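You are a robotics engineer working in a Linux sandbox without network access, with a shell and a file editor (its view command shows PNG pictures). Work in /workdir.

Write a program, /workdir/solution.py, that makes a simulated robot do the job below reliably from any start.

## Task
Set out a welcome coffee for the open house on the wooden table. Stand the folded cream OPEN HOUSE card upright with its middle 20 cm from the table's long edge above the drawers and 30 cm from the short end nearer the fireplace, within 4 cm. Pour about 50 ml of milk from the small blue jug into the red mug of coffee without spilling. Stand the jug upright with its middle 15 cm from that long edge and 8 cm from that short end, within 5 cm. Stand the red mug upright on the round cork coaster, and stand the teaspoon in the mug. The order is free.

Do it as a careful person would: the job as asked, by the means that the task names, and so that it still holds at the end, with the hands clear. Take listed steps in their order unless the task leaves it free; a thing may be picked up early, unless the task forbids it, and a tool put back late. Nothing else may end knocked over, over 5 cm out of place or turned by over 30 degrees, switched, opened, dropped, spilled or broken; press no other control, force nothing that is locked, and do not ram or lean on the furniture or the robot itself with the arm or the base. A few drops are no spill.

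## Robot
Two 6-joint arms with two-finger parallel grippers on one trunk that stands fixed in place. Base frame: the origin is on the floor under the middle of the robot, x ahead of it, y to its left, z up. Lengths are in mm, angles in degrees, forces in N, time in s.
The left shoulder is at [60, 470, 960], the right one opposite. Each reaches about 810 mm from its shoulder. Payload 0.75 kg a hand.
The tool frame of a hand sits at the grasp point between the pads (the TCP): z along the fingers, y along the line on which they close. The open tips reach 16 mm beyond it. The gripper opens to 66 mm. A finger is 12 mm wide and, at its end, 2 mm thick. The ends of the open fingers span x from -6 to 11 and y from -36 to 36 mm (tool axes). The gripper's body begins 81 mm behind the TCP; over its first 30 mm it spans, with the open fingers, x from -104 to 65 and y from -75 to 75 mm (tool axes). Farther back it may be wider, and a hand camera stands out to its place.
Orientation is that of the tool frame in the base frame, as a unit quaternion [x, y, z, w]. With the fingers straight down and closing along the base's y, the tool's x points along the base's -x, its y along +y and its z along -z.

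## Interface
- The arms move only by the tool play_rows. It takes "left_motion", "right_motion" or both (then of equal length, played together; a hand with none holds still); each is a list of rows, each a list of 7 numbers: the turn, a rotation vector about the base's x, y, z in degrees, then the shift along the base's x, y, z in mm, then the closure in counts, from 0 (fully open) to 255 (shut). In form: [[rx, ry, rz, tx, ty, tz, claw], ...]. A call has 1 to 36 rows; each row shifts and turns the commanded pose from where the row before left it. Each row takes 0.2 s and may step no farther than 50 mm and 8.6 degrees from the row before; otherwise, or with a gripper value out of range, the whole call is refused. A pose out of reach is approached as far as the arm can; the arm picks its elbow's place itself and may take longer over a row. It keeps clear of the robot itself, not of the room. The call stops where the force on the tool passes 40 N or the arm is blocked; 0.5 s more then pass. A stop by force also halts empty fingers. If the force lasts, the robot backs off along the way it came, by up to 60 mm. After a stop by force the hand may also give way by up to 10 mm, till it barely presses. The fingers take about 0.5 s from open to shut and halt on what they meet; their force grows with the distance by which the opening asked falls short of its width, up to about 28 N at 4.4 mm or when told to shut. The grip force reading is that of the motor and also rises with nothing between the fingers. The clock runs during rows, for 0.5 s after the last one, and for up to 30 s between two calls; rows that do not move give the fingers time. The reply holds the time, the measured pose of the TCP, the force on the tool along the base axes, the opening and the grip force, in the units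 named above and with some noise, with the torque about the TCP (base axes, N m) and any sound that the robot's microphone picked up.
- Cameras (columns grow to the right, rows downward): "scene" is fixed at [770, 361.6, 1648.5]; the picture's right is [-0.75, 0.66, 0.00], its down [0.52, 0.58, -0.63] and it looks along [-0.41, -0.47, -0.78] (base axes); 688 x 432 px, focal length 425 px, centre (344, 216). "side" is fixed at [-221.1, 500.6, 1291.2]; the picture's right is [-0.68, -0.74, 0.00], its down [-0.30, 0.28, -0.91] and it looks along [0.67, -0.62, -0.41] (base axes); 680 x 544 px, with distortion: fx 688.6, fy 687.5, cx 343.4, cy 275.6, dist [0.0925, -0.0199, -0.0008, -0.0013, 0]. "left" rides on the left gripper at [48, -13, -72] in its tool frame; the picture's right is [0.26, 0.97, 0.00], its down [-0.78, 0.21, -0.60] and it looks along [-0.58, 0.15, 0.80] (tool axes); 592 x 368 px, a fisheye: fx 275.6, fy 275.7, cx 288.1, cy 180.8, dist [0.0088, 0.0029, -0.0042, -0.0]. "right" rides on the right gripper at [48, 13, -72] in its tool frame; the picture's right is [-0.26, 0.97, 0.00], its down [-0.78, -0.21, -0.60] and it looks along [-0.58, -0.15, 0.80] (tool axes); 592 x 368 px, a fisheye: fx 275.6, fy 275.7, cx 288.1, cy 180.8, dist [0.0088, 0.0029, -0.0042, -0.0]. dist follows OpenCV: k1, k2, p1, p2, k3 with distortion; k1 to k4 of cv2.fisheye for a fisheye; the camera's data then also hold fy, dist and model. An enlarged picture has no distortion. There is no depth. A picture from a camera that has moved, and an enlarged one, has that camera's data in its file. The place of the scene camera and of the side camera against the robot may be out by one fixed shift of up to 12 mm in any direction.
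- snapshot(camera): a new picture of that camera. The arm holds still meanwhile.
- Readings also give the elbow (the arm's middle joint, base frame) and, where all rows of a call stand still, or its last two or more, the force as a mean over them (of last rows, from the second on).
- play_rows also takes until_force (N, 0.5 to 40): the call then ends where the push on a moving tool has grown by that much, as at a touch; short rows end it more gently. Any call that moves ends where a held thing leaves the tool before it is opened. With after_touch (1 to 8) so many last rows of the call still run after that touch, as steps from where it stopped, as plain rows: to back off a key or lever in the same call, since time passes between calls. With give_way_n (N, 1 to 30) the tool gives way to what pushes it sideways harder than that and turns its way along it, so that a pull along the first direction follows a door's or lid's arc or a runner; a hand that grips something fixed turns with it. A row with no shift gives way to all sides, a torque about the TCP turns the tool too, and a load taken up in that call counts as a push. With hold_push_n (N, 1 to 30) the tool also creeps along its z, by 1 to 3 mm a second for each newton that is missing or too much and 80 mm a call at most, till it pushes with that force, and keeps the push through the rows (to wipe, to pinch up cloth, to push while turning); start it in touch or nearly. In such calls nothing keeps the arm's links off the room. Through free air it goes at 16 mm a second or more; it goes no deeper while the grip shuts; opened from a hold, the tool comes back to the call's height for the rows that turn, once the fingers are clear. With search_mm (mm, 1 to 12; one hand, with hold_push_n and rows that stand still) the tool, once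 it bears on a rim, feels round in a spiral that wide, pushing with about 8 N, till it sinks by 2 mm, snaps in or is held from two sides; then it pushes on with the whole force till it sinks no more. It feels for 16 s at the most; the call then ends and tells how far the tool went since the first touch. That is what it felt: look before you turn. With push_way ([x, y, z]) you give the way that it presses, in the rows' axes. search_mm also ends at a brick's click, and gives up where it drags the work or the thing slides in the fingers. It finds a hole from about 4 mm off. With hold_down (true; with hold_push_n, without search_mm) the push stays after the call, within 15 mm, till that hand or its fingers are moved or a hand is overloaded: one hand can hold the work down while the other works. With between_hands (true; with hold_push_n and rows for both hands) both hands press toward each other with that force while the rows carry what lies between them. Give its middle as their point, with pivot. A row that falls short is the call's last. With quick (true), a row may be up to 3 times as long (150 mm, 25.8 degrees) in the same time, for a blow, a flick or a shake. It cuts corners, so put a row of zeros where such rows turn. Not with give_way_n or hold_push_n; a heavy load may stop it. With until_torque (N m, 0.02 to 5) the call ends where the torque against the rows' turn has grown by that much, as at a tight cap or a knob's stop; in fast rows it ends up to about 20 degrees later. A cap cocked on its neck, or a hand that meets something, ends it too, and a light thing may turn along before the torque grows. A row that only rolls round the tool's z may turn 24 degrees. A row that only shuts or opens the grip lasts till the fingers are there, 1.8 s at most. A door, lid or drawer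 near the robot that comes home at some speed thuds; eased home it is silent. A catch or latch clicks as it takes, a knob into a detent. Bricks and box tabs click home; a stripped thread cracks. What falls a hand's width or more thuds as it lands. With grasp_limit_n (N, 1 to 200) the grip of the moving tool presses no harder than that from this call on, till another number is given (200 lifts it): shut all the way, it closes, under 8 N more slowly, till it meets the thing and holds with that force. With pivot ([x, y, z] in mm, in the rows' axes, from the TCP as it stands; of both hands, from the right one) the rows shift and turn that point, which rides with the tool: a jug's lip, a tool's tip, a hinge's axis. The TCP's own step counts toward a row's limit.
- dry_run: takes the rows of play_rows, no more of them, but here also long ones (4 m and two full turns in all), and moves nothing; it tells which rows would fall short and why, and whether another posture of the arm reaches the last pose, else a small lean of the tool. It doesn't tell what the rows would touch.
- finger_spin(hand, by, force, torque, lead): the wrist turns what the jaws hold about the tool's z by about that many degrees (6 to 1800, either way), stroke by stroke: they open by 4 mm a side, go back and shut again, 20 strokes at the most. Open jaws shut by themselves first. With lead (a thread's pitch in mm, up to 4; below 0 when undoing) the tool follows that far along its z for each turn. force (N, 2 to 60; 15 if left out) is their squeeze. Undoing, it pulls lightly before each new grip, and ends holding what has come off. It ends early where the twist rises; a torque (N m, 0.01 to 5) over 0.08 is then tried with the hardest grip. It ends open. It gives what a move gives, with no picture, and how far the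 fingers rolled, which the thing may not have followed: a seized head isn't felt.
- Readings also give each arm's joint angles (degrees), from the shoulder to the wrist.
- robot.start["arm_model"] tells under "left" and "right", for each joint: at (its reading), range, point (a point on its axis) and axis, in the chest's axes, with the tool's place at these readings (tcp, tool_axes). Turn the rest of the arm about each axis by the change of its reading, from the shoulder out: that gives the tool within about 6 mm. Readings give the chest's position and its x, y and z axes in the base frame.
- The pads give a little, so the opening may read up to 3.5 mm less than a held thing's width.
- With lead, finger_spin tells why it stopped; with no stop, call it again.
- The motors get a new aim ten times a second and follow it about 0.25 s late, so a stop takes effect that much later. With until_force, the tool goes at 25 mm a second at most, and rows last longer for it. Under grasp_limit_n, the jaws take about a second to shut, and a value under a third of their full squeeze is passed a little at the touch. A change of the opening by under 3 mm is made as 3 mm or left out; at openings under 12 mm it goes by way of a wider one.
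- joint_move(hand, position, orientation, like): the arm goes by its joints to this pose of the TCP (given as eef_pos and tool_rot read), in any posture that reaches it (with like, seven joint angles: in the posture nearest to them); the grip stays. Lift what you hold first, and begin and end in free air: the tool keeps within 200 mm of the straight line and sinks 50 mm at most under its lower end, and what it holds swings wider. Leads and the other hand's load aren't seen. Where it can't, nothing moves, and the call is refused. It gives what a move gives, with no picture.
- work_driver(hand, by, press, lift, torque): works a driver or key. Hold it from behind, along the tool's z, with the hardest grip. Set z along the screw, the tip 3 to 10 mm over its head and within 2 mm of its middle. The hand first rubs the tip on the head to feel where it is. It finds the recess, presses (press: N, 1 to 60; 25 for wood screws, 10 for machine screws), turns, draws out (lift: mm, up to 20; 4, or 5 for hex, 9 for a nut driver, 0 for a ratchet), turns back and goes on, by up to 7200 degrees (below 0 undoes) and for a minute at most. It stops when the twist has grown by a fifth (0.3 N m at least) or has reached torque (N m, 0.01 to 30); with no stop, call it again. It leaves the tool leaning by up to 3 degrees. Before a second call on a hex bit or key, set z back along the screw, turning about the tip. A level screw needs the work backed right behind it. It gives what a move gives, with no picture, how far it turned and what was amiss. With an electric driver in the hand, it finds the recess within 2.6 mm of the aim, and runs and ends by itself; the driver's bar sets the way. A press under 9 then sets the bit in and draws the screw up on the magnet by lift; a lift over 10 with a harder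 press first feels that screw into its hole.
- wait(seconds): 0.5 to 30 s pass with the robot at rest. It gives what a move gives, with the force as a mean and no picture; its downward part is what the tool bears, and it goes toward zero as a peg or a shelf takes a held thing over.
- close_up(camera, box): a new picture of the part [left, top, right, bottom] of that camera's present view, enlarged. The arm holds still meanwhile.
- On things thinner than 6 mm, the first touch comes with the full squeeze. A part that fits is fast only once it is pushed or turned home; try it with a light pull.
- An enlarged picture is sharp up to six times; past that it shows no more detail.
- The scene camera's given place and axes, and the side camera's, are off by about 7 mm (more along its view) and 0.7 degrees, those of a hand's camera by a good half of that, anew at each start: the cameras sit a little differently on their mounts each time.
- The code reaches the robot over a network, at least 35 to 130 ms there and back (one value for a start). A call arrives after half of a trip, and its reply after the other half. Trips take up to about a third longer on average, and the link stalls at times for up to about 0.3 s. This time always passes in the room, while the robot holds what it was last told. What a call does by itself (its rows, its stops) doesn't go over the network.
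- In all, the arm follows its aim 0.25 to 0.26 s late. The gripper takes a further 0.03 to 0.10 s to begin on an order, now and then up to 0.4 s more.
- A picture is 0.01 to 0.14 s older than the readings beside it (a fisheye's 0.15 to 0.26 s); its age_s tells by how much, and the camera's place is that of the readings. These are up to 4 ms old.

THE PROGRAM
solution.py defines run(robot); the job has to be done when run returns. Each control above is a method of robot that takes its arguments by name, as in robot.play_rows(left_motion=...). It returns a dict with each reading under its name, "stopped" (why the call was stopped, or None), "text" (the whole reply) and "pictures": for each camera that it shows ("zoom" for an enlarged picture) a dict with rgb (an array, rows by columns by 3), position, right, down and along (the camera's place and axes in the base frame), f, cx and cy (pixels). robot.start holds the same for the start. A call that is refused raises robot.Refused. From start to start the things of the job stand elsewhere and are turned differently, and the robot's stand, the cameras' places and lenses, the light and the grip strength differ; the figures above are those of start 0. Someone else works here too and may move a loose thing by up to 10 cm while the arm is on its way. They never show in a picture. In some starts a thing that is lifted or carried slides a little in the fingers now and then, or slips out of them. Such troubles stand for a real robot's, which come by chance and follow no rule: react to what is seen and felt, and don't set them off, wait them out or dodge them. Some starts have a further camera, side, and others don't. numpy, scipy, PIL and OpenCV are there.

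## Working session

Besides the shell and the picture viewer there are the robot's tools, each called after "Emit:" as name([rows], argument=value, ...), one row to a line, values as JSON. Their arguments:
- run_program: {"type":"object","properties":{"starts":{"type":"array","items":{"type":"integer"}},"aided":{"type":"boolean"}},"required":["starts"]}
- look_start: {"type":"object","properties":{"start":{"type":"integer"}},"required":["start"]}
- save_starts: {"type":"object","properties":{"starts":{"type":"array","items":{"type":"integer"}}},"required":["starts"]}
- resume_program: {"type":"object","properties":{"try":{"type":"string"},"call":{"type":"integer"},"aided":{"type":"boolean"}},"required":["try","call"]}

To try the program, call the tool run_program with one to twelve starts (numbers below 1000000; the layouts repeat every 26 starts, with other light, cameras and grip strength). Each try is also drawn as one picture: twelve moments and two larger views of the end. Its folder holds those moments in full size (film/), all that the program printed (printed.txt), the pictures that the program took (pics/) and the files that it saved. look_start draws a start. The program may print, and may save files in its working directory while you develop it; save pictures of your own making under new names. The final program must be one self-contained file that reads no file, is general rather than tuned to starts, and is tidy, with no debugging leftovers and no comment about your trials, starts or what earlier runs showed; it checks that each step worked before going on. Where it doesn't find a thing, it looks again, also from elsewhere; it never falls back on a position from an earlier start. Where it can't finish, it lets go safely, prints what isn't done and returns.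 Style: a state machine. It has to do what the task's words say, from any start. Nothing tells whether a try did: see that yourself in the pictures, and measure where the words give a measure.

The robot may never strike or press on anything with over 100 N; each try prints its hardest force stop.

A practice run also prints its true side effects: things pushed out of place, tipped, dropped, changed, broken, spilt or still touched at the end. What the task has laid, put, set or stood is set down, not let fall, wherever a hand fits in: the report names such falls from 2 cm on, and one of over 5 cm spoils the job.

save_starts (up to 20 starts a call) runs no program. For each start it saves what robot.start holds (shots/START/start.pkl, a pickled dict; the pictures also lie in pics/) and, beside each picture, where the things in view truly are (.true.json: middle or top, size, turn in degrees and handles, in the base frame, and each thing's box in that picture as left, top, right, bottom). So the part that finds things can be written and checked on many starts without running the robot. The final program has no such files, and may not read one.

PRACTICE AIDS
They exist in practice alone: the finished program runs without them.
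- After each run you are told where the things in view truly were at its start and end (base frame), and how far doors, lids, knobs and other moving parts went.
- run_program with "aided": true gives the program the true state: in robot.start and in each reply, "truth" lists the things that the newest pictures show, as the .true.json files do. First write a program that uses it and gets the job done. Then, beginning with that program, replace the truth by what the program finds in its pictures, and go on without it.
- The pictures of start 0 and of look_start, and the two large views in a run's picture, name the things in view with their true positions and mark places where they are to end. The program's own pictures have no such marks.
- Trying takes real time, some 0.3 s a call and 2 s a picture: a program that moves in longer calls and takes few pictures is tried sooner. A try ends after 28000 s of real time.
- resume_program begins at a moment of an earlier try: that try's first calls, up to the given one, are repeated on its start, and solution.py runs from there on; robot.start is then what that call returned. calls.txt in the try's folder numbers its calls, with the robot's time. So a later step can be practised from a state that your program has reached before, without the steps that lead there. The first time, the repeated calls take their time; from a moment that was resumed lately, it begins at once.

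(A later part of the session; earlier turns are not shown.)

View /tmp/a.png

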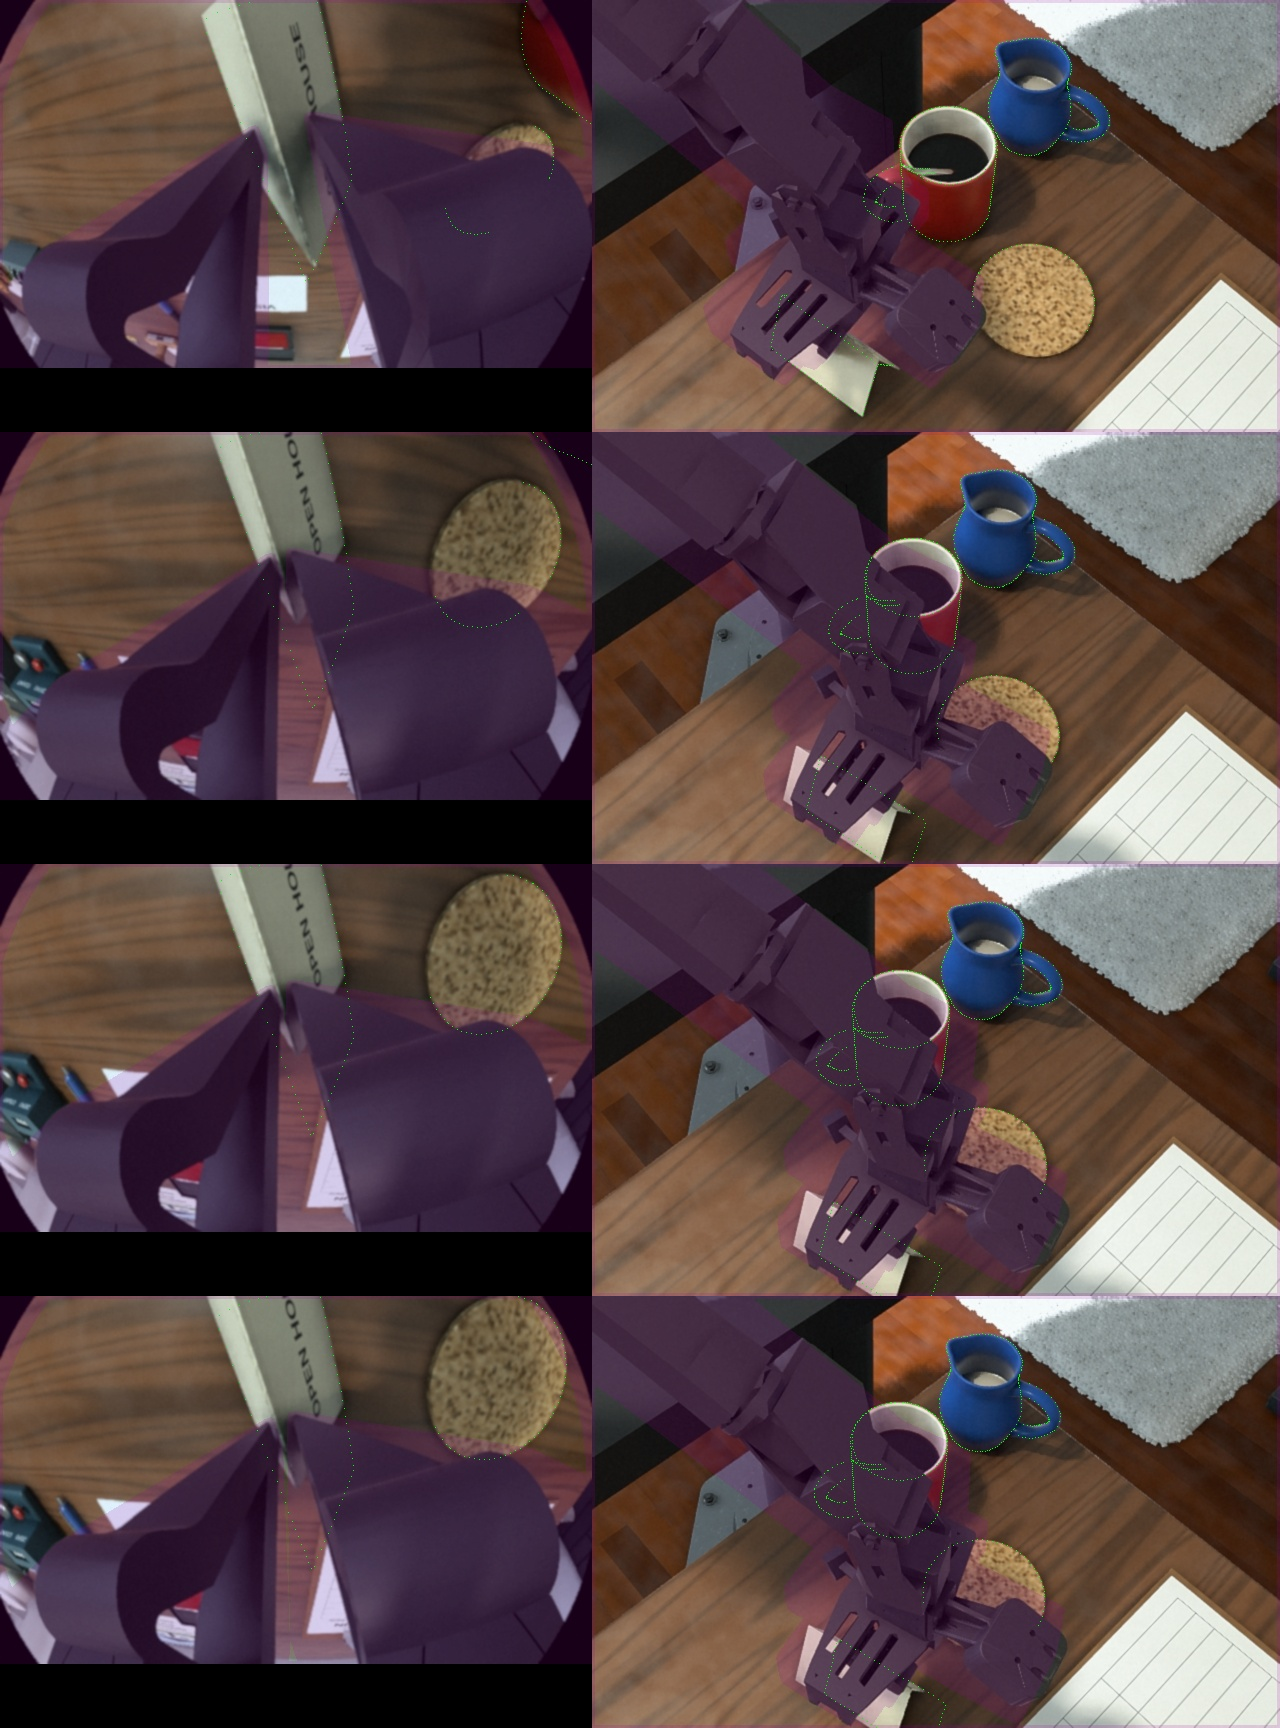

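```bash
cd /workdir && wc -l src/*.py && cat build.sh && cat src/90_job.py
```

```text
    16 src/00_head.py
   126 src/10_geometry.py
   259 src/20_shapes.py
    85 src/25_belief.py
   363 src/30_vision.py
   144 src/40_arm.py
   172 src/45_motion.py
   278 src/50_room.py
   290 src/60_plan.py
   112 src/65_grips.py
   554 src/90_job.py
  2399 total
#!/bin/bash
# build.sh : solution.py = parts.  build.sh dev/hooks.py : with the logging hooks appended
cd /workdir
cat src/*.py $@ > solution.py
python -m py_compile solution.py && wc -l solution.py
# ----------------------------------------------------------------------------
# The job: a state machine. Each state is a method that returns the next one.
# ----------------------------------------------------------------------------

# Goals: how far from the long edge and the short end; how far off a thing may be put, and be found afterwards.
Goal = collections.namedtuple("Goal", "measures leeway tolerance")
GOALS = {"card": Goal((200, 300), 22, 32), "jug": Goal((150, 80), 26, 38)}
# The point of a thing that counts as its middle; that of the jug lies a little toward its handle.
MIDDLES = {"card": (0, 0, 0), "jug": (9, 0, 0)}

MILK_ML = 50.0
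ML_PER_MM = math.pi * MUG_BORE ** 2 / 1000
ML_PER_DEGREE = 4.0
# Tilts of the jug: up to which nothing runs out, and at which it is empty.
DRY_TILT, LAST_TILT = 35.0, 100.0

# The things in their best order, with what has to be found for each.
NEEDS = {"spoon": {"spoon", "mug"}, "card": {"card"}, "mug": {"mug", "coaster"}, "jug": {"jug", "mug"}}
MOST_TRIES = 7
# A plan that costs less than this is taken without looking for another.
EASY = 1.6


class Errand:
    """One thing being moved. `aim` makes its aim from where things are now."""

    def __init__(self, name, thing, aim, arm, grip, move, way):
        self.name, self.thing, self.aim, self.arm, self.grip = name, thing, aim, arm, grip
        self.move, self.way = move, way
        self.replans = self.setbacks = 0

    @property
    def hold(self):
        """The hand's pose in the frame of the held thing."""
        return inv(self.thing.local)


class Milk:
    """How far the pouring has got. `gauged` is the steepest tilt that the known level accounts for."""

    def __init__(self):
        self.first_level = self.level = self.mug_at = self.side = self.hold = None
        self.tilt, self.steepest, self.gauged = 0.0, DRY_TILT, DRY_TILT
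        self.lookouts = []

    @property
    def poured(self):
        return 0.0 if self.level is None else (self.level - self.first_level) * ML_PER_MM

    @property
    def enough(self):
        return self.poured > MILK_ML - 6


class Job:
    def __init__(self, robot):
        self.link = Link(robot)
        self.room = Room(self.link)
        self.errand, self.milk = None, Milk()
        self.tries, self.looks = collections.Counter(), collections.Counter()
        self.rest_postures, self.views, self.misses = {}, [], collections.defaultdict(list)
        self.checked = False

    def run(self):
        state = self.survey
        while state:
            try:
                state = state()
            except Trouble as trouble:
                print(f"{state.__name__}: {trouble}")
                state = self.recover

    # What is done, and what is aimed at.

    def done(self, name):
        things = self.room.things
        if not NEEDS[name] <= things.keys() - self.room.missing or self.room.corner is None:
            return False
        thing = things[name]
        if name == "spoon":
            return thing.parent is things["mug"]
        if name == "mug":
            return length((thing.at - things["coaster"].at)[:2]) < 12
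        off = length(self.room.measures(apply(thing.T, MIDDLES[name])) - GOALS[name].measures)
        return off < GOALS[name].tolerance and lean(thing.T) < 2 and (name == "card" or self.milk.enough)

    def grips(self, name):
        """The grips on a thing; they cost more for each miss with a like one."""
        kinds = {"spoon": spoon_grips, "card": card_grips, "jug": jug_grips,
                 "mug": functools.partial(mug_grips, self.milk.level or 0)}

        def misses(grip):
            return sum(miss.opening == grip.opening and tips_apart(miss.T, grip.T) < 12 for miss in self.misses[name])

        return [grip._replace(cost=grip.cost + 0.7 * misses(grip)) for grip in kinds[name]()]

    def aim(self, name):
        if name == "spoon":
            return dipping(self.room)
        if name == "mug":
            return self.coaster_aim()
        if name == "card" or self.milk.enough or self.milk.steepest >= LAST_TILT:
            return self.goal_aim(name)
        mug = self.room.things["mug"]
        costs = self.side_costs(mug.T) / 4
        if self.errand and self.milk.side is not None:
            costs = costs + np.abs(wrap(SIDES - self.milk.side)) / 60
        return pouring(mug.at, costs, then=self.goal_aim("jug"))

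    def goal_aim(self, name):
        goal, poses, costs = GOALS[name], [], []
        offsets = np.vstack([np.zeros(3), circle(goal.leeway / 2, 0, 4), circle(goal.leeway, 0, 8)])
        for offset, yaw in itertools.product(offsets, range(0, 360, 15)):
            poses.append(standing(self.room.spot(*goal.measures) + offset - rot_z(yaw) @ MIDDLES[name], yaw, TABLE_Z))
            costs.append(0.6 * (length(offset) / goal.leeway) ** 2)
        return setting(self.room, name, poses, costs)

    def side_costs(self, mug):
        """What it costs to pour from each side of a mug in this pose."""
        leaning = bearing(self.room.things["spoon"].local[:3, 0]) if self.done("spoon") else 0
        beyond = self.room.beyond_free_area(np.array([tilted_jug(mug[:3, 3], side, 0)[:3, 3] for side in SIDES]))
        return beside_cost(SIDES - yaw_of(mug)) + beside_cost(SIDES - yaw_of(mug) - leaning) + beyond / 20

    def coaster_aim(self):
        """The mug goes on the coaster turned so that the jug can get at it and past it."""
        room, yaws = self.room, np.arange(0, 360, 15)
        coaster, jug = room.things["coaster"], room.things.get("jug")
        poses = [standing(coaster.at, yaw, TABLE_Z + Disc.height) for yaw in yaws]
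        costs = beside_cost(yaws - bearing(room.spot(*GOALS["jug"].measures) - coaster.at)) / 8
        if jug and not self.milk.enough:
            pour = pouring(poses[0][:3, 3], 0 * SIDES, then=None)
            for k, T in enumerate(poses):
                pour.costs = self.side_costs(T)
                costs[k] += 3 * min(prospects(room, jug.T[None], jug_grips(), pour)[0], 3)
        return setting(room, "mug", poses, costs - costs.min(), support=coaster)

    def aside_aim(self, name, onward=False, clear_of=None):
        """Some free spot near by: one from which the thing can go on to its goal, or one away from another thing."""
        room = self.room
        spots = [room.spot(u, v) for u, v in itertools.product(*(np.arange(55, end + 1, 35) for end in room.free_area))]
        poses = np.array([standing(spot, yaw, TABLE_Z) for spot in spots for yaw in range(0, 360, 30)])
        costs = np.linalg.norm(poses[:, :2, 3] - room.things[name].at[:2], axis=1) / 400
        if name == "spoon":
            costs = costs + room.beyond_free_area(np.array([apply(T, Spoon.end) for T in poses])) / 15
        if onward:
            costs = costs + prospects(room, poses, self.grips(name), self.aim(name))
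        if clear_of is not None:
            costs = costs + 3 * shortfall(np.linalg.norm(poses[:, :2, 3] - clear_of[:2], axis=1), 110, 220)
        return setting(room, name, poses, costs)

    def plan(self, name, aim, **options):
        """The cheapest errand that takes a thing to an aim: (cost, errand)."""
        thing, aim = self.room.things[name], functools.partial(aim, name, **options)
        cost, choice = plan_pick(self.room, thing, self.grips(name), aim())
        return cost, choice and Errand(name, thing, aim, *choice)

    def after(self, errand):
        """Suppose an errand to be done."""
        aim = errand.aim()
        return self.room.supposing(errand.name, aim.then.moves[0, -1] if aim.then else aim.moves[errand.move, -1])

    def plan_to_goal(self, name):
        """Take a thing to its goal, or to a stop from which that is easier: (cost of all stages, first errand)."""
        direct = self.plan(name, self.aim)
        if direct[0] < (np.inf if name == "spoon" else EASY):
            return direct
        cost, errand = self.plan(name, self.aside_aim, onward=True)
        if cost < direct[0]:
            with self.after(errand):
                cost += 0.3 + self.tries[name] + self.plan(name, self.aim)[0]
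        return min(direct, (cost, errand), key=first)

    def next_errand(self, waiting):
        """Go on with the first waiting thing that can be moved. If that is hard, see whether it gets easier with
        another thing at its goal or set aside."""
        for name in waiting:
            best, at = self.plan_to_goal(name), self.room.things[name].at
            others = [other for other in ("mug", "jug", "card") if other != name and self.may_try(other)]
            helps = [(0.2, other, self.aim, {}) for other in others if other in waiting]
            away = {"onward": True, "clear_of": at}
            helps += [(1.0 + self.tries[other], other, self.aside_aim, away) for other in others]
            for extra, other, aim, options in helps:
                if best[0] > EASY + extra:
                    cost, errand = self.plan(other, aim, **options)
                    if errand:
                        with self.after(errand):
                            cost = extra + max(0, cost - EASY) + self.plan_to_goal(name)[0]
                        best = min(best, (cost, errand), key=first)
            if best[0] < np.inf:
                return best[1]
        return None

    def may_try(self, name):
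        return NEEDS[name] <= self.room.things.keys() and self.tries[name] < MOST_TRIES

    # Steps that several states share.

    def rest_arms(self):
        """Take the arms out of the way, the one that worked first."""
        for arm in sorted(self.link.arms, key=lambda arm: arm.hand.at[2]):
            if arm not in self.rest_postures:
                self.rest_postures[arm] = rest_posture(self.room, arm)
            if np.abs(arm.q - self.rest_postures[arm]).max() > 8:
                travel(self.room, arm, self.rest_postures[arm])

    def holds(self):
        return self.errand.arm.opening > EMPTY_OPENING

    def watch(self):
        """Look at the held thing and all else, with the other hand too if it is posted by the mug."""
        arm = self.errand.arm
        self.room.observe([arm, arm.other] if self.milk.side is not None else [arm])
        if not self.holds():
            raise Trouble(f"the {self.errand.name} is no longer held")

    def has_slid(self):
        """Whether the held thing has slid so far in the fingers that it is worth taking hold of it anew."""
        errand = self.errand
        return errand.name != "spoon" and self.tries[errand.name] < 5 and tips_apart(errand.hold, errand.grip.held) > 9

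    def has_room_below(self):
        room, errand = self.room, self.errand
        rest = room.resting_poses(errand.name, errand.thing.T)[-1]
        aim = setting(room, errand.name, [rest], [0], support=room.things.get("coaster"))
        cost, _ = aim.plan(room, errand.arm, errand.thing, errand.grip._replace(held=errand.hold), errand.thing.T)
        return cost < np.inf and room.beyond_free_area(rest[:3, 3]) < 20

    def touch_down(self, end):
        """Press the held thing gently toward a pose until it is seen to be there."""
        errand = self.errand
        for press in (2, 4, 6):
            errand.arm.go([shifted(end, -press * UP) @ errand.hold], 15, learn=False)
            self.watch()
            if errand.thing.at[2] < end[2, 3] + 3:
                break

    def read_level(self):
        """Measure the level in the mug; False if it is not to be seen. While the jug is upright and casts no shade
        in the mug, the reading may overrule earlier ones that were too high."""
        milk, bounds = self.milk, (35, 78)
        if milk.level is not None:
            rise = 6 + 2 * (milk.steepest - milk.gauged) * ML_PER_DEGREE / ML_PER_MM
            bounds = (milk.level if milk.tilt else milk.first_level) - 1.5, milk.level + rise
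        level = self.room.level(self.errand.arm.other, *bounds)
        if level is not None:
            milk.first_level, milk.level, milk.gauged = milk.first_level or level, level, milk.steepest
        return level is not None

    # The states.

    def survey(self):
        """Find the things, and learn where the hands and cameras truly are by looking at them from several sides."""
        room, bulky = self.room, SHAPES.keys() - {"spoon"}
        room.search_table([room.masked("scene", room.lenses["scene"])], bulky)
        self.rest_arms()
        room.observe([])
        if room.missing & bulky:
            room.search_table([room.picture("scene")], room.missing & bulky)
            room.observe([])
        self.rest_postures.clear()
        for arm in self.link.arms:
            views, pictures = unlike_views(arm, room.middle + 20 * UP, 4), []
            for q in views[::-1]:
                travel(room, arm, q)
                pictures.append(room.picture(arm.name))
                if len(pictures) >= 3 and room.calibrate_mount(arm, pictures):
                    break
            for q in views:
                travel(room, arm, q)
                self.views.append(room.keep(room.observe([arm], doubt=10)[0]))
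            self.rest_arms()
        for picture in self.views:
            room.register(picture)
        room.search_table(self.views + [room.picture(name) for name in room.fixed], SHAPES)
        return self.inspect

    def inspect(self):
        """With the hands out of the way, see where everything is."""
        self.errand = self.milk.side = None
        self.rest_arms()
        self.room.observe([])
        return self.search if self.room.missing else self.choose

    def search(self):
        """Look for a missing thing from another side."""
        room = self.room
        name = min(room.missing)
        self.looks[name] += 1
        if self.looks[name] > 6:
            print(f"the {name} is not to be found")
            room.forget(name)
        else:
            where = room.things[name].at if name in room.things and self.looks[name] < 4 else room.middle
            self.look_from_elsewhere(where, self.looks[name])
            if name in room.missing:
                room.search_table([self.views[-1], room.picture("scene")], room.missing)
                self.look_from_elsewhere(where, self.looks[name])
        for found in self.looks.keys() & room.sighted:
            del self.looks[found]
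        return self.search if room.missing else self.choose

    def look_from_elsewhere(self, where, turn):
        """Observe a place through the camera of the nearer arm, from one of several viewpoints."""
        arm = min(self.link.arms, key=lambda arm: length(arm.kinematics.shoulder - where))
        if np.abs(arm.other.q - self.rest_postures[arm.other]).max() > 8:
            self.rest_arms()
        views = unlike_views(arm, where + 20 * UP, 4)
        if views:
            travel(self.room, arm, views[turn % len(views)])
        self.views.append(self.room.keep(self.room.observe([arm])[0]))

    def find_table(self):
        """Find the corner of the table from which the goals are measured."""
        room = self.room
        self.tries["table"] += 1
        if not room.things or self.tries["table"] > 3:
            print("the table's corner is not to be found")
            return self.finish
        pictures = self.views + [room.picture(name) for name in room.fixed]
        if not room.fix_corner(pictures, [goal.measures for goal in GOALS.values()]):
            for turn in range(3):
                self.look_from_elsewhere(room.middle + 90 * heading(120 * turn + 40 * self.tries["table"]), turn)
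        return self.choose

    def choose(self):
        """Decide what to move next, and with which arm and grip."""
        room = self.room
        self.rest_arms()
        if room.corner is None:
            return self.find_table
        waiting = [name for name in NEEDS if self.may_try(name) and not self.done(name)]
        if not waiting:
            return self.finish if self.checked else self.check
        self.errand, self.checked = self.next_errand(waiting), False
        if self.errand is None:
            print("no way is found to move the", " or the ".join(waiting))
            return self.finish
        self.tries[self.errand.name] += 1
        return self.post_lookout if self.errand.aim().then else self.approach

    def check(self):
        """Before ending, look from near by at the standing things that the fixed cameras have not confirmed."""
        self.checked = True
        self.room.missing |= self.room.things.keys() - self.room.sighted - {"coaster", "spoon"}
        return self.search if self.room.missing else self.choose

    def post_lookout(self):
        """Put the free hand where its camera sees into the mug all through the pouring, and read the level."""
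        room, errand, milk = self.room, self.errand, self.milk
        arm, held, aim = errand.arm, errand.grip.held, errand.aim()
        tilts, milk.side = aim.moves[errand.move], SIDES[errand.move]
        _, (_, onward) = aim.then.plan(room, arm, errand.thing, errand.grip, tilts[0])
        hands = np.array([backed(errand.thing.T @ held, HOVER)] + [T @ held for T in (*errand.way, *tilts, *onward)])
        screens = [cloud for T in tilts[4:6] for cloud in pouring_screens(arm, T, held, room.things["mug"])]
        busy = swept(arm, [arm.q, *arm.solve(hands)])
        travel(room, arm.other, lookout(room, arm.other, busy, screens, milk.lookouts))
        milk.lookouts.append(bearing(arm.other.camera.at - room.things["mug"].at))
        room.observe([arm.other])
        if not self.read_level():
            raise Trouble("the level in the mug is not to be seen")
        return self.approach

    def approach(self):
        """Bring the open fingers round the thing, looking again at each stage."""
        room, errand = self.room, self.errand
        arm, thing, grip = errand.arm, errand.thing, errand.grip
        layout, sighted = room.layout(), False
        watched = set(SHAPES) if self.tries[errand.name] < 4 else {errand.name}
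        above = 4 * UP * (errand.name == "spoon")
        arm.set_fingers(grip.opening)
        travel(room, arm, arm.solve(backed(thing.T @ grip.T, HOVER)))
        for distance, speed in ((25, 60), (0, 30), (0, 15)):
            room.observe([arm])
            sighted |= errand.name in room.sighted
            if room.missing & watched or room.changed_since(layout, 14):
                print("things are not where they were")
                return self.withdraw
            aim = shifted(backed(thing.T @ grip.T, distance), above)
            if length((aim - arm.hand.T)[:3, 3]) > 1.5:
                arm.go([aim], speed, within=1.2)
        if not sighted:
            raise Trouble(f"the {errand.name} is not seen between the fingers")
        return self.grasp

    def grasp(self):
        errand = self.errand
        arm, thing, grip = errand.arm, errand.thing, errand.grip
        if errand.name == "spoon":
            press = min(1.5 + self.tries["spoon"], 5)
            arm.go([shifted(thing.T @ grip.T, -press * UP)], 15, learn=False)
        arm.set_fingers(0, grip.force)
        if not grip.widths[0] <= arm.opening <= grip.widths[1]:
            self.misses[errand.name].append(grip)
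            arm.set_fingers(grip.opening, grip.force)
            raise Trouble(f"the fingers missed the {errand.name}")
        thing.place(thing.T @ grip.T @ inv(grip.held), arm.hand)
        arm.load = thing
        if errand.name == "spoon":
            thing.shape = HELD_SPOON
        return self.lift

    def lift(self):
        arm = self.errand.arm
        arm.go([shifted(arm.hand.T, LIFT * UP)], 25, within=2)
        self.watch()
        return self.carry

    def carry(self):
        """Take the held thing to where its move begins; plan anew if it slips or something is moved meanwhile."""
        room, errand = self.room, self.errand
        if self.has_slid() and self.has_room_below():
            return self.put_down
        arm, thing, aim = errand.arm, errand.thing, errand.aim()
        errand.replans += 1
        _, choice = aim.plan(room, arm, thing, errand.grip._replace(held=errand.hold), thing.T)
        if choice is None or errand.replans > 8:
            raise Trouble(f"there is no way on for the {errand.name}")
        errand.move, way = choice
        layout = room.layout()
        for leg in (way[:2], way[2:]) if aim.level else [None]:
            if leg:
                arm.go([T @ errand.hold for T in leg], 60, within=2)
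            else:
                rise = TABLE_Z + 70 - thing.cloud[:, 2].min()
                if rise > 0 and arm.leeway(shifted(arm.hand.T, rise * UP)) > 0:
                    arm.go([shifted(arm.hand.T, rise * UP)], 80)
                travel(room, arm, arm.solve(aim.moves[errand.move, 0] @ errand.hold))
            self.watch()
            if room.changed_since(layout, 9) or self.has_slid() and self.has_room_below():
                return self.carry
        if aim.then:
            self.milk.mug_at, self.milk.side, self.milk.hold = room.things["mug"].at, SIDES[errand.move], errand.hold
            return self.pour
        return self.lower

    def pour(self):
        """Tilt the jug one step further, as far as the level in the mug allows, and let the milk run."""
        errand, milk = self.errand, self.milk
        if milk.tilt:
            tilt = milk.steepest + np.clip(0.65 * (MILK_ML - milk.poured) / ML_PER_DEGREE, 1, 5)
        else:
            tilt = max(DRY_TILT + 5, milk.steepest - 5)
        tilts = [t for t in TILTS if milk.tilt <= t < tilt] + [tilt]
        milk.tilt, milk.steepest = tilt, max(milk.steepest, tilt)
        errand.arm.go([tilted_jug(milk.mug_at, milk.side, t) @ errand.hold for t in tilts], 25, within=2)
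        self.link.call("wait", seconds=2)
        self.watch()
        milk.steepest = max(milk.steepest, lean(errand.thing.T) - 1)
        if milk.steepest > milk.gauged:
            errand.replans = 0
            if not self.read_level():
                return self.straighten
        mug_moved = length(self.room.things["mug"].at - milk.mug_at) > 7
        finished = milk.poured > MILK_ML - 2.5 or milk.steepest >= LAST_TILT
        return self.straighten if finished or mug_moved or self.has_slid() else self.pour

    def straighten(self):
        """Tilt the jug back, and see how much is in the mug."""
        errand, milk = self.errand, self.milk
        poses = [tilted_jug(milk.mug_at, milk.side, t) for t in TILTS[::-1] if t < milk.tilt]
        way = [T @ errand.hold for T in poses]
        if errand.arm.straight([errand.arm.hand.T, *way], leeway=0) is None:
            way = [T @ milk.hold for T in poses]
        errand.arm.go(way, 35, within=2)
        milk.tilt = 0.0
        self.watch()
        if not self.read_level() and not milk.enough:
            raise Trouble("the level in the mug is not to be seen")
        return self.carry

    def lower(self):
        """Lower the held thing until it rests."""
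        errand = self.errand
        *above, end = errand.aim().moves[errand.move]
        errand.arm.go([above[0] @ errand.hold], 30, within=1.5)
        errand.arm.go([T @ errand.hold for T in (*above[1:], shifted(end, 6 * UP))], 45, within=1.5)
        self.touch_down(end)
        return self.release

    def put_down(self):
        """Set a thing that hangs badly in the fingers down where it is."""
        print(f"the {self.errand.name} has slid in the fingers")
        self.touch_down(self.room.resting_poses(self.errand.name, self.errand.thing.T)[-1])
        return self.release

    def release(self):
        """Open the fingers, and expect the thing right under where it was held."""
        room, errand = self.room, self.errand
        errand.arm.set_fingers(errand.grip.opening, errand.grip.force)
        errand.arm.load, self.milk.tilt = None, 0.0
        if self.is_spoon_over_mug():
            room.dip(bearing((inv(room.things["mug"].T) @ errand.thing.T)[:3, 0]))
        else:
            room.stand(errand.name, errand.thing.T)
        room.missing.add(errand.name)
        return self.withdraw

    def is_spoon_over_mug(self):
        if self.errand.name != "spoon":
            return False
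        return length((apply(self.errand.thing.T, Spoon.tip) - self.room.things["mug"].at)[:2]) < MUG_BORE + 3

    def withdraw(self):
        """Draw the hand back along its fingers, and look at what it leaves."""
        arm = self.errand.arm
        for distance in (HOVER, HOVER / 2):
            if arm.straight([arm.hand.T, backed(arm.hand.T, distance)], leeway=-3) is not None:
                arm.go([backed(arm.hand.T, distance)], 40)
                break
        self.room.observe([arm])
        return self.inspect

    def recover(self):
        """After trouble, try once more; then get the hand empty by the safest means that is left."""
        errand = self.errand
        if errand is None:
            self.tries["looking"] += 1
            return self.inspect if self.tries["looking"] < 4 else self.report
        errand.setbacks, errand.replans = errand.setbacks + 1, 0
        if errand.arm.load is None:
            return self.withdraw if errand.setbacks < 3 else self.inspect
        if errand.setbacks > 9:
            return self.report
        if not self.holds() or errand.setbacks > 7 or self.is_spoon_over_mug() and errand.thing.at[2] < TABLE_Z + 50:
            return self.release
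        self.watch()
        if errand.setbacks > 1:
            errand.aim = functools.partial(self.aside_aim, errand.name)
        if errand.setbacks > 5:
            return self.sink
        return self.straighten if self.milk.tilt else self.carry

    def sink(self):
        """The last resort with a held thing: straight down with it."""
        arm = self.errand.arm
        arm.go([shifted(arm.hand.T, (TABLE_Z - 1 - self.errand.thing.cloud[:, 2].min()) * UP)], 20, learn=False)
        return self.release

    def finish(self):
        self.errand = None
        self.rest_arms()
        return self.report

    def report(self):
        """Say what isn't done."""
        wants = {"card": "the card does not stand at its place", "mug": "the mug does not stand on the coaster",
                 "spoon": "the spoon does not stand in the mug", "jug": "the jug has not poured and gone to its place"}
        undone = [want for name, want in wants.items() if not self.done(name)]
        outcome = "Not done: " + "; ".join(undone) if undone else "The coffee is set out"
        print(f"{outcome} ({self.milk.poured:.0f} ml of milk poured)")


def run(robot):
    Job(robot).run()
```

```bash
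cd /workdir && cat src/00_head.py src/10_geometry.py src/20_shapes.py src/25_belief.py
```

```text
"""Set out a welcome coffee: card, mug on its coaster, milk, jug and teaspoon."""

import collections
import contextlib
import functools
import itertools
import math

import cv2
import numpy as np
from scipy.interpolate import CubicSpline
from scipy.linalg import block_diag
from scipy.optimize import linprog
from scipy.spatial.distance import cdist
from scipy.spatial.transform import Rotation

# ----------------------------------------------------------------------------
# Geometry. Millimetres and degrees; a pose is a 4 x 4 matrix.
# ----------------------------------------------------------------------------

UP = np.array([0.0, 0.0, 1.0])


def first(pair):
    return pair[0]


def unit(v):
    v = np.asarray(v, float)
    return v / np.maximum(np.linalg.norm(v, axis=-1, keepdims=True), 1e-9)


def length(v):
    return float(np.linalg.norm(v))


def rot(vector):
    return cv2.Rodrigues(np.radians(np.asarray(vector, float)))[0]


def rot_x(angle):
    c, s = math.cos(math.radians(angle)), math.sin(math.radians(angle))
    return np.array([[1, 0, 0], [0, c, -s], [0, s, c]])


def rot_y(angle):
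    c, s = math.cos(math.radians(angle)), math.sin(math.radians(angle))
    return np.array([[c, 0, s], [0, 1, 0], [-s, 0, c]])


def rot_z(angle):
    c, s = math.cos(math.radians(angle)), math.sin(math.radians(angle))
    return np.array([[c, -s, 0], [s, c, 0], [0, 0, 1]])


def rotvec(R):
    return np.degrees(cv2.Rodrigues(np.ascontiguousarray(R, dtype=float))[0].ravel())


def pose(R=None, p=(0, 0, 0)):
    T = np.eye(4)
    if R is not None:
        T[:3, :3] = R
    T[:3, 3] = p
    return T


def inv(T):
    return pose(T[:3, :3].T, -T[:3, :3].T @ T[:3, 3])


def apply(T, points):
    return np.asarray(points, float) @ T[:3, :3].T + T[:3, 3]


def shifted(T, by):
    return pose(None, by) @ T


def backed(T, distance):
    return T @ pose(None, [0, 0, -distance])


def twisted(T, twist):
    """The pose turned about its own origin by twist[:3], then shifted by twist[3:]."""
    return pose(rot(twist[:3]) @ T[:3, :3], T[:3, 3] + twist[3:])


def twist_between(A, B):
    return np.r_[rotvec(B[:3, :3] @ A[:3, :3].T), B[:3, 3] - A[:3, 3]]


def blend(A, B, share):
    return twisted(A, share * twist_between(A, B))


def heading(angle):
    return rot_z(angle)[:, 0]


def bearing(v):
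    return math.degrees(math.atan2(v[1], v[0]))


def wrap(angle):
    return (angle + 180) % 360 - 180


def lean(T):
    """How far the z axis of a pose is from upright."""
    return math.degrees(math.acos(np.clip(T[2, 2], -1, 1)))


def yaw_of(T):
    return np.degrees(np.arctan2(T[..., 1, 0], T[..., 0, 0]))


def standing(xy, yaw, z):
    return pose(rot_z(yaw), [xy[0], xy[1], z])


def tool_axes(z, x_hint):
    z = unit(z)
    x = unit(x_hint - z * (z @ x_hint))
    return np.column_stack([x, np.cross(z, x), z])


def polyline(points, spacing):
    """Evenly spread points along a polyline."""
    points = np.asarray(points, float)
    run = np.r_[0, np.cumsum(np.linalg.norm(np.diff(points, axis=0), axis=1))]
    at = np.linspace(0, run[-1], max(2, int(run[-1] / spacing) + 1))
    return np.stack([np.interp(at, run, c) for c in points.T], -1)


def square_grid(radius, step):
    """Level offsets that fill a square."""
    ticks = np.arange(-round(radius / step), round(radius / step) + 1) * step
    x, y = np.meshgrid(ticks, ticks)
    return np.stack([x.ravel(), y.ravel(), 0.0 * x.ravel()], -1)


# ----------------------------------------------------------------------------
# Colours and shapes of the things. A shape has its origin on the table.
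# ----------------------------------------------------------------------------

TABLE_Z = 760.0
# Steel on wood is less warm in colour than the ground; before any other ground it is just unlike it.
METALS = ("steel", "shiny")


def tint(rgb, kind):
    """How much colours look like a material, from 0 to 1."""
    r, g, b = rgb[..., 0] + 10, rgb[..., 1] + 10, rgb[..., 2] + 10
    if kind == "blue":
        like = ((b - r) / (b + r) + 0.12) / 0.55
    elif kind == "red":
        like = ((r - g - np.abs(g - b)) / (r + g) - 0.07) / 0.3
    elif kind == "white":
        like = np.log(np.minimum(np.minimum(r, g), b) / 65) / 1.2
    elif kind == "dark":
        like = np.log(135 / np.maximum(np.maximum(r, g), b)) / 0.8
    else:
        warm, yellow = np.log(r / g), np.log(g / b)
        lit = np.clip((g - 35) / 45, 0, 1)
        if kind == "cork":
            like = np.clip((yellow - warm + 0.04) / 0.17, 0, 1) * np.clip((yellow - 0.1) / 0.15, 0, 1) * lit
        elif kind == "cream":
            off = 1.5 * np.maximum(warm - 0.09, 0) + 2 * np.maximum(-warm - 0.04, 0)
            like = (np.minimum(yellow - warm, 0.12) - off + 0.2) / 0.3 * lit
        else:
            like = np.minimum(0.6 - warm - yellow, 0.55 + warm + yellow) / 0.45
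    return np.clip(like, 0, 1)


def contrast(inside, outside, kind):
    """How much two colours look like the inner and the outer side of a material's outline, up to 1."""
    if kind not in METALS:
        return tint(inside, kind) - tint(outside, kind)
    change = np.log((inside + 20) / (outside + 20))
    unlike = np.minimum(np.abs(change).max(-1) / 0.7, 1)
    if kind == "shiny":
        return unlike
    cooler = (change[..., 2] - change[..., 0]) / 0.3
    return np.clip(cooler * (1 + 2 * unlike), -1, 1) * tint(inside, kind)


class Skin:
    """A smooth surface, given as a grid of points that closes round its second axis."""

    def __init__(self, grid, kind):
        self.kind = kind
        self.points = grid
        self.normals = unit(np.cross(np.roll(grid, -1, 1) - np.roll(grid, 1, 1), np.gradient(grid, axis=0)))

    def outline(self, eye):
        p, n = self.points, self.normals
        facing = (n * (p - eye)).sum(-1)
        found = []
        for a, b in (((p, n, facing), [np.roll(x, -1, 1) for x in (p, n, facing)]),
                     ([x[:-1] for x in (p, n, facing)], [x[1:] for x in (p, n, facing)])):
            at = a[2] * b[2] < 0
            w = (a[2][at] / (a[2][at] - b[2][at]))[:, None]
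            found.append([a[k][at] * (1 - w) + b[k][at] * w for k in (0, 1)])
        return np.vstack([f[0] for f in found]), unit(np.vstack([f[1] for f in found]))


class Edge:
    """The border of a flat patch of colour, within a span of x, that is seen from the side `face` or from both."""

    def __init__(self, corners, kind, face=None, spacing=4.0, span=(-np.inf, np.inf)):
        self.kind, self.face = kind, face
        loop = np.vstack([corners, corners[:1]]).astype(float)
        line = polyline(loop, spacing)
        points = (line[1:] + line[:-1]) / 2
        keep = (points[:, 0] >= span[0]) & (points[:, 0] < span[1])
        self.points, self.along = points[keep], unit(np.diff(line, axis=0))[keep]
        self.normal = unit(np.cross(loop[:-1], loop[1:]).sum(0))

    def outline(self, eye):
        view = eye - self.points
        side = np.sign(view @ self.normal)
        keep = np.ones(len(view), bool) if self.face is None else unit(view) @ unit(self.face) > 0.12
        return self.points[keep], unit(np.cross(self.along, view) * side[:, None])[keep]


def circle(radius, z, count=72):
    a = np.linspace(0, 2 * np.pi, count, endpoint=False)
    return np.stack([radius * np.cos(a), radius * np.sin(a), z + 0 * a], -1)


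def lathe(profile, bulge=None):
    profile = np.asarray(profile, float)
    rings = np.vstack([polyline(profile[k:k + 2], 3.0)[:-1] for k in range(len(profile) - 1)] + [profile[-1:]])
    a = np.linspace(-np.pi, np.pi, 72, endpoint=False)[None]
    z = rings[:, :1] + 0 * a
    r = rings[:, 1:] + (bulge(z, a) if bulge else 0)
    return np.stack([r * np.cos(a), r * np.sin(a), z], -1)


def level_gap(across, up):
    """Signed distance from a body, given how far outside it a point is sideways and in height."""
    return np.hypot(np.maximum(across, 0), np.maximum(up, 0)) + np.minimum(np.maximum(across, up), 0)


class Vessel:
    """A round body with a ring handle toward its x axis."""

    turns, turn_step, blob_error, extent = 360, 8, 64, 56.0

    def __init__(self, kind, profile, handle, thick, wide, bulge=None, rim=None):
        self.kind, self.profile = kind, np.array(profile, float)
        self.height, self.radius = self.profile.max(0)
        self.middle = np.array([0, 0, self.height / 2])
        curve = CubicSpline(np.linspace(0, 1, len(handle)), handle)
        t, a = np.linspace(0, 1, 27), np.linspace(0, 2 * np.pi, 16, endpoint=False)[None]
        x, z = curve(t).T[:, :, None]
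        dx, dz = unit(curve(t, 1)).T[:, :, None]
        tube = np.stack([x + thick * dz * np.cos(a), wide * np.sin(a) + 0 * x, z - thick * dx * np.cos(a)], -1)
        self.handle, self.tube = np.hstack([x, 0 * x, z])[::2], (thick + wide) / 2
        self.body = [Skin(lathe(profile, bulge), kind)]
        if rim:
            self.body.append(Edge(circle(rim, self.height), "white", UP, 3.0))
        self.parts = self.body + [Skin(tube, kind)]
        self.cloud = np.vstack([self.body[0].points[1::4, ::6].reshape(-1, 3), self.body[0].points[-2, ::6],
                                tube[::3, ::4].reshape(-1, 3)])
        self.feet = np.vstack([circle(radius, 0, 36) for radius in np.arange(self.profile[1, 1], 0, -4)])

    def bulk(self, p):
        across = np.hypot(p[..., 0], p[..., 1]) - np.interp(p[..., 2], *self.profile[1:-1].T)
        return level_gap(across, np.maximum(-p[..., 2], p[..., 2] - self.height))

    def gap(self, p):
        to_handle = np.sqrt(((p[..., None, :] - self.handle) ** 2).sum(-1).min(-1))
        return np.minimum(self.bulk(p), to_handle - self.tube)


class Disc:
    """The coaster."""

    kind, radius, height = "cork", 50.0, 6.0
    turns, turn_step, blob_error, extent = 0, 1, 20, 50.0
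    middle = np.array([0, 0, 6.0])

    def __init__(self):
        self.parts = self.body = [Skin(lathe([(0, 48), (0.5, 50), (5.3, 50), (6, 49)]), "cork")]
        self.cloud = circle(self.radius, self.height, 24)

    def gap(self, p):
        return level_gap(np.hypot(p[..., 0], p[..., 1]) - self.radius, p[..., 2] - self.height)

    bulk = gap


class Tent:
    """The folded card, with its ridge along x."""

    kind, radius, height = "cream", 35.0, 55.0
    turns, turn_step, blob_error, extent = 180, 6, 28, 50.0
    middle = np.array([0, 0, 28.0])
    half_length, half_base = 45.0, 23.0

    def __init__(self):
        x, h = self.half_length, self.height
        sides = [np.array([[-x, y, 0], [x, y, 0], [x, 0, h], [-x, 0, h]]) for y in (self.half_base, -self.half_base)]
        self.parts = self.body = [Edge(s, "cream", np.array([0, h * np.sign(s[0, 1]), self.half_base])) for s in sides]
        self.cloud = np.vstack([part.points[::3] for part in self.parts] + sides)
        self.feet = np.vstack([polyline(side[:2], 4) for side in sides])

    def gap(self, p):
        slope = math.atan2(self.half_base, self.height)
        across = np.abs(p[..., 1]) * math.cos(slope) + (p[..., 2] - self.height) * math.sin(slope)
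        up = np.maximum(p[..., 2] - self.height, -p[..., 2])
        return level_gap(np.maximum(across, up), np.abs(p[..., 0]) - self.half_length)

    bulk = gap


class Spoon:
    """The teaspoon, with its origin under the bowl and its handle toward x."""

    radius, height = 14.0, 14.0
    turns, turn_step, blob_error, extent = 360, 3, 8, 120.0
    middle, tip, end = np.array([(0, 0, 10.0), (-22, 0, 11.0), (117.6, 0, 3.1)])
    # Along the spoon: x, half width, height of the edge.
    stations = np.array([(-22.0, 1.3, 11.1), (-19.0, 7.2, 11.2), (-11.7, 11.4, 11.1), (-1.6, 14.2, 10.7),
                         (8.5, 14.0, 10.7), (16.7, 10.2, 11.7), (22.6, 2.9, 13.0), (35.3, 1.8, 13.6), (60.1, 2.9, 9.2),
                         (84.8, 4.0, 4.2), (109.7, 4.6, 1.9), (115.7, 4.1, 2.7), (117.6, 1.6, 3.1)])
    feet = polyline([(-12, 0, 4), (0, 0, 0), (15, 0, 6), (35, 0, 12), (85, 0, 3), (110, 0, 0)], 2)

    def __init__(self, kind, spans):
        self.kind = kind
        border = np.vstack([self.stations * [1, -1, 1], self.stations[::-1]])
        self.parts = self.body = [Edge(border, kind, span=span) for span in spans]
        self.cloud = np.vstack([part.points[::2] for part in self.parts] + [border[:1] * [1, 0, 0]])

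    def gap(self, p):
        x, half, top = self.stations.T
        across = np.abs(p[..., 1]) - np.interp(p[..., 0], x, half)
        along = np.maximum(x[0] - p[..., 0], p[..., 0] - x[-1])
        return level_gap(np.maximum(across, along), np.abs(p[..., 2] - np.interp(p[..., 0], x, top) + 3) - 3)

    def bulk(self, p):
        return np.full(p.shape[:-1], 99.0)


class Slab:
    """The plate of the robot's trunk."""

    middle, half, extent = np.array([-14.0, 0, 800]), np.array([188.0, 604, 37]), 640.0
    cloud = middle + half * np.array(list(itertools.product((1, -1), repeat=3)))

    def gap(self, p):
        beyond = np.abs(p - self.middle) - self.half
        return level_gap(beyond[..., :2].max(-1), beyond[..., 2])

    bulk = gap


def spout(z, angle):
    return 8.5 * np.clip((z - 81.8) / 18.2, 0, 1) * np.exp(-((np.pi - np.abs(angle)) / 0.34) ** 2)


# Profiles are pairs of height and radius; handles are pairs of distance from the axis and height.
JUG = Vessel("blue",
             profile=[(0, 23.0), (0.3, 26.1), (1.5, 27.5), (10, 30.5), (20, 33.9), (30, 36.7), (38, 37.5), (46, 36.4),
                      (56, 34.2), (66, 31.9), (76, 30.0), (84, 29.7), (92, 30.2), (98.5, 31.1), (99.7, 30.9),
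                      (100, 29.0)],
             handle=[(33.0, 29.8), (50.4, 33.0), (60.5, 42.9), (69.3, 56.6), (68.9, 74.4), (53.3, 87.0), (30.0, 83.0)],
             thick=4.3, wide=6.6, bulge=spout)
MUG = Vessel("red",
             profile=[(0, 32.0), (0.5, 34.8), (2, 37.0), (5, 38.0), (20, 38.3), (50, 38.9), (93, 39.6), (94.6, 39.5),
                      (95, 37.0)],
             handle=[(37.3, 21.4), (54.6, 24.4), (65.4, 39.0), (70.8, 52.0), (69.0, 67.2), (57.1, 79.9), (38.0, 76.2)],
             thick=4.6, wide=7.3, rim=38.5)
JUG_LIP, MUG_BORE, MUG_FLOOR = np.array([-39.0, 0, 100]), 35.5, 7.0
SHAPES = {"jug": JUG, "mug": MUG, "coaster": Disc(), "card": Tent(), "spoon": Spoon("steel", [(-25, 22), (22, 120)])}
# Off the table the spoon mirrors whatever is round it, and in the mug only its handle shows.
HELD_SPOON, DIPPED_SPOON = Spoon("shiny", [(-25, 120)]), Spoon("shiny", [(60, 120)])


def resting(shape, T, centre, radius):
    """The lowest pose of a shape under a pose, with a coaster of this radius lying about a centre."""
    level = standing(T[:2, 3], yaw_of(T), TABLE_Z)
    ground = Disc.height * (np.linalg.norm((apply(level, shape.feet) - centre)[:, :2], axis=1) < radius)
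    if not ground.any():
        return level
    plane = np.insert(shape.feet[:, :2], 2, 1, axis=1)
    slope_x, slope_y, height = linprog(plane.mean(0), -plane, shape.feet[:, 2] - ground, bounds=(None, None)).x
    return level @ pose(rot(np.degrees([slope_y, -slope_x, 0])), height * UP)


def spoon_in_mug(turn, slope, foot=None):
    """The spoon's pose in the mug, leaning toward `turn` with its tip `foot` behind the middle of the floor.
    Without `foot` it rests on the rim."""
    if foot is None:
        foot = (MUG.height - MUG_FLOOR) * math.tan(math.radians(slope)) - MUG_BORE + 8
    R = rot_y(slope - 90)
    return pose(rot_z(turn)) @ pose(R, [-foot, 0, MUG_FLOOR + 1] - R @ Spoon.tip)


# ----------------------------------------------------------------------------
# Estimation. Cameras, joints and things each have six numbers that are fitted together.
# ----------------------------------------------------------------------------

class Placed:
    """A pose under estimation: a guess, relative to a parent if there is one, and its correction."""

    def __init__(self, guess, parent=None):
        self.put(guess, parent)

    def put(self, guess, parent=None):
        self.guess, self.parent, self.value = guess, parent, np.zeros(6)

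    @property
    def local(self):
        return self.guess @ pose(rot(self.value[:3]), self.value[3:])

    @property
    def T(self):
        return self.local if self.parent is None else self.parent.T @ self.local

    @property
    def at(self):
        return self.T[:3, 3]

    def rides_on(self, other):
        return self is other or isinstance(self.parent, Placed) and self.parent.rides_on(other)

    def lever(self):
        """The twist about the base's origin for one unit of each number of the correction."""
        T = self.T
        R = T[:3, :3]
        return np.block([[R, 0 * R], [np.radians(np.cross(T[:3, 3], R.T).T), R]])


class Joints:
    """An arm's joint readings, with the offsets between them and the true angles as the correction."""

    parent = None

    def __init__(self, kinematics):
        self.kinematics, self.read, self.value = kinematics, np.zeros(6), np.zeros(6)

    @property
    def T(self):
        return self.kinematics.tool(self.read + self.value)

    def lever(self):
        return self.kinematics.jacobian(self.read + self.value, np.zeros(3))


class Belief:
    """The joint Gaussian distribution of the corrections."""

    def __init__(self):
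        self.blocks, self.mean, self.cov = [], np.zeros(0), np.zeros((0, 0))

    def dismiss(self, block):
        keep = np.repeat([b is not block for b in self.blocks], 6).astype(bool)
        self.blocks = [b for b in self.blocks if b is not block]
        self.mean, self.cov = self.mean[keep], self.cov[keep][:, keep]

    def admit(self, block, spread):
        """Estimate a block afresh, with these standard deviations about its present value."""
        self.dismiss(block)
        self.blocks.append(block)
        self.mean, self.cov = np.r_[self.mean, block.value], block_diag(self.cov, np.diag(np.square(spread)))

    @property
    def values(self):
        return np.concatenate([b.value for b in self.blocks])

    def assume(self, values):
        for block, value in zip(self.blocks, values.reshape(-1, 6)):
            block.value = value.copy()

    def lever(self, placed):
        L = np.zeros((6, len(self.blocks), 6))
        while placed is not None:
            if placed in self.blocks:
                L[:, self.blocks.index(placed)] = placed.lever()
            placed = placed.parent
        return L.reshape(6, -1)
```

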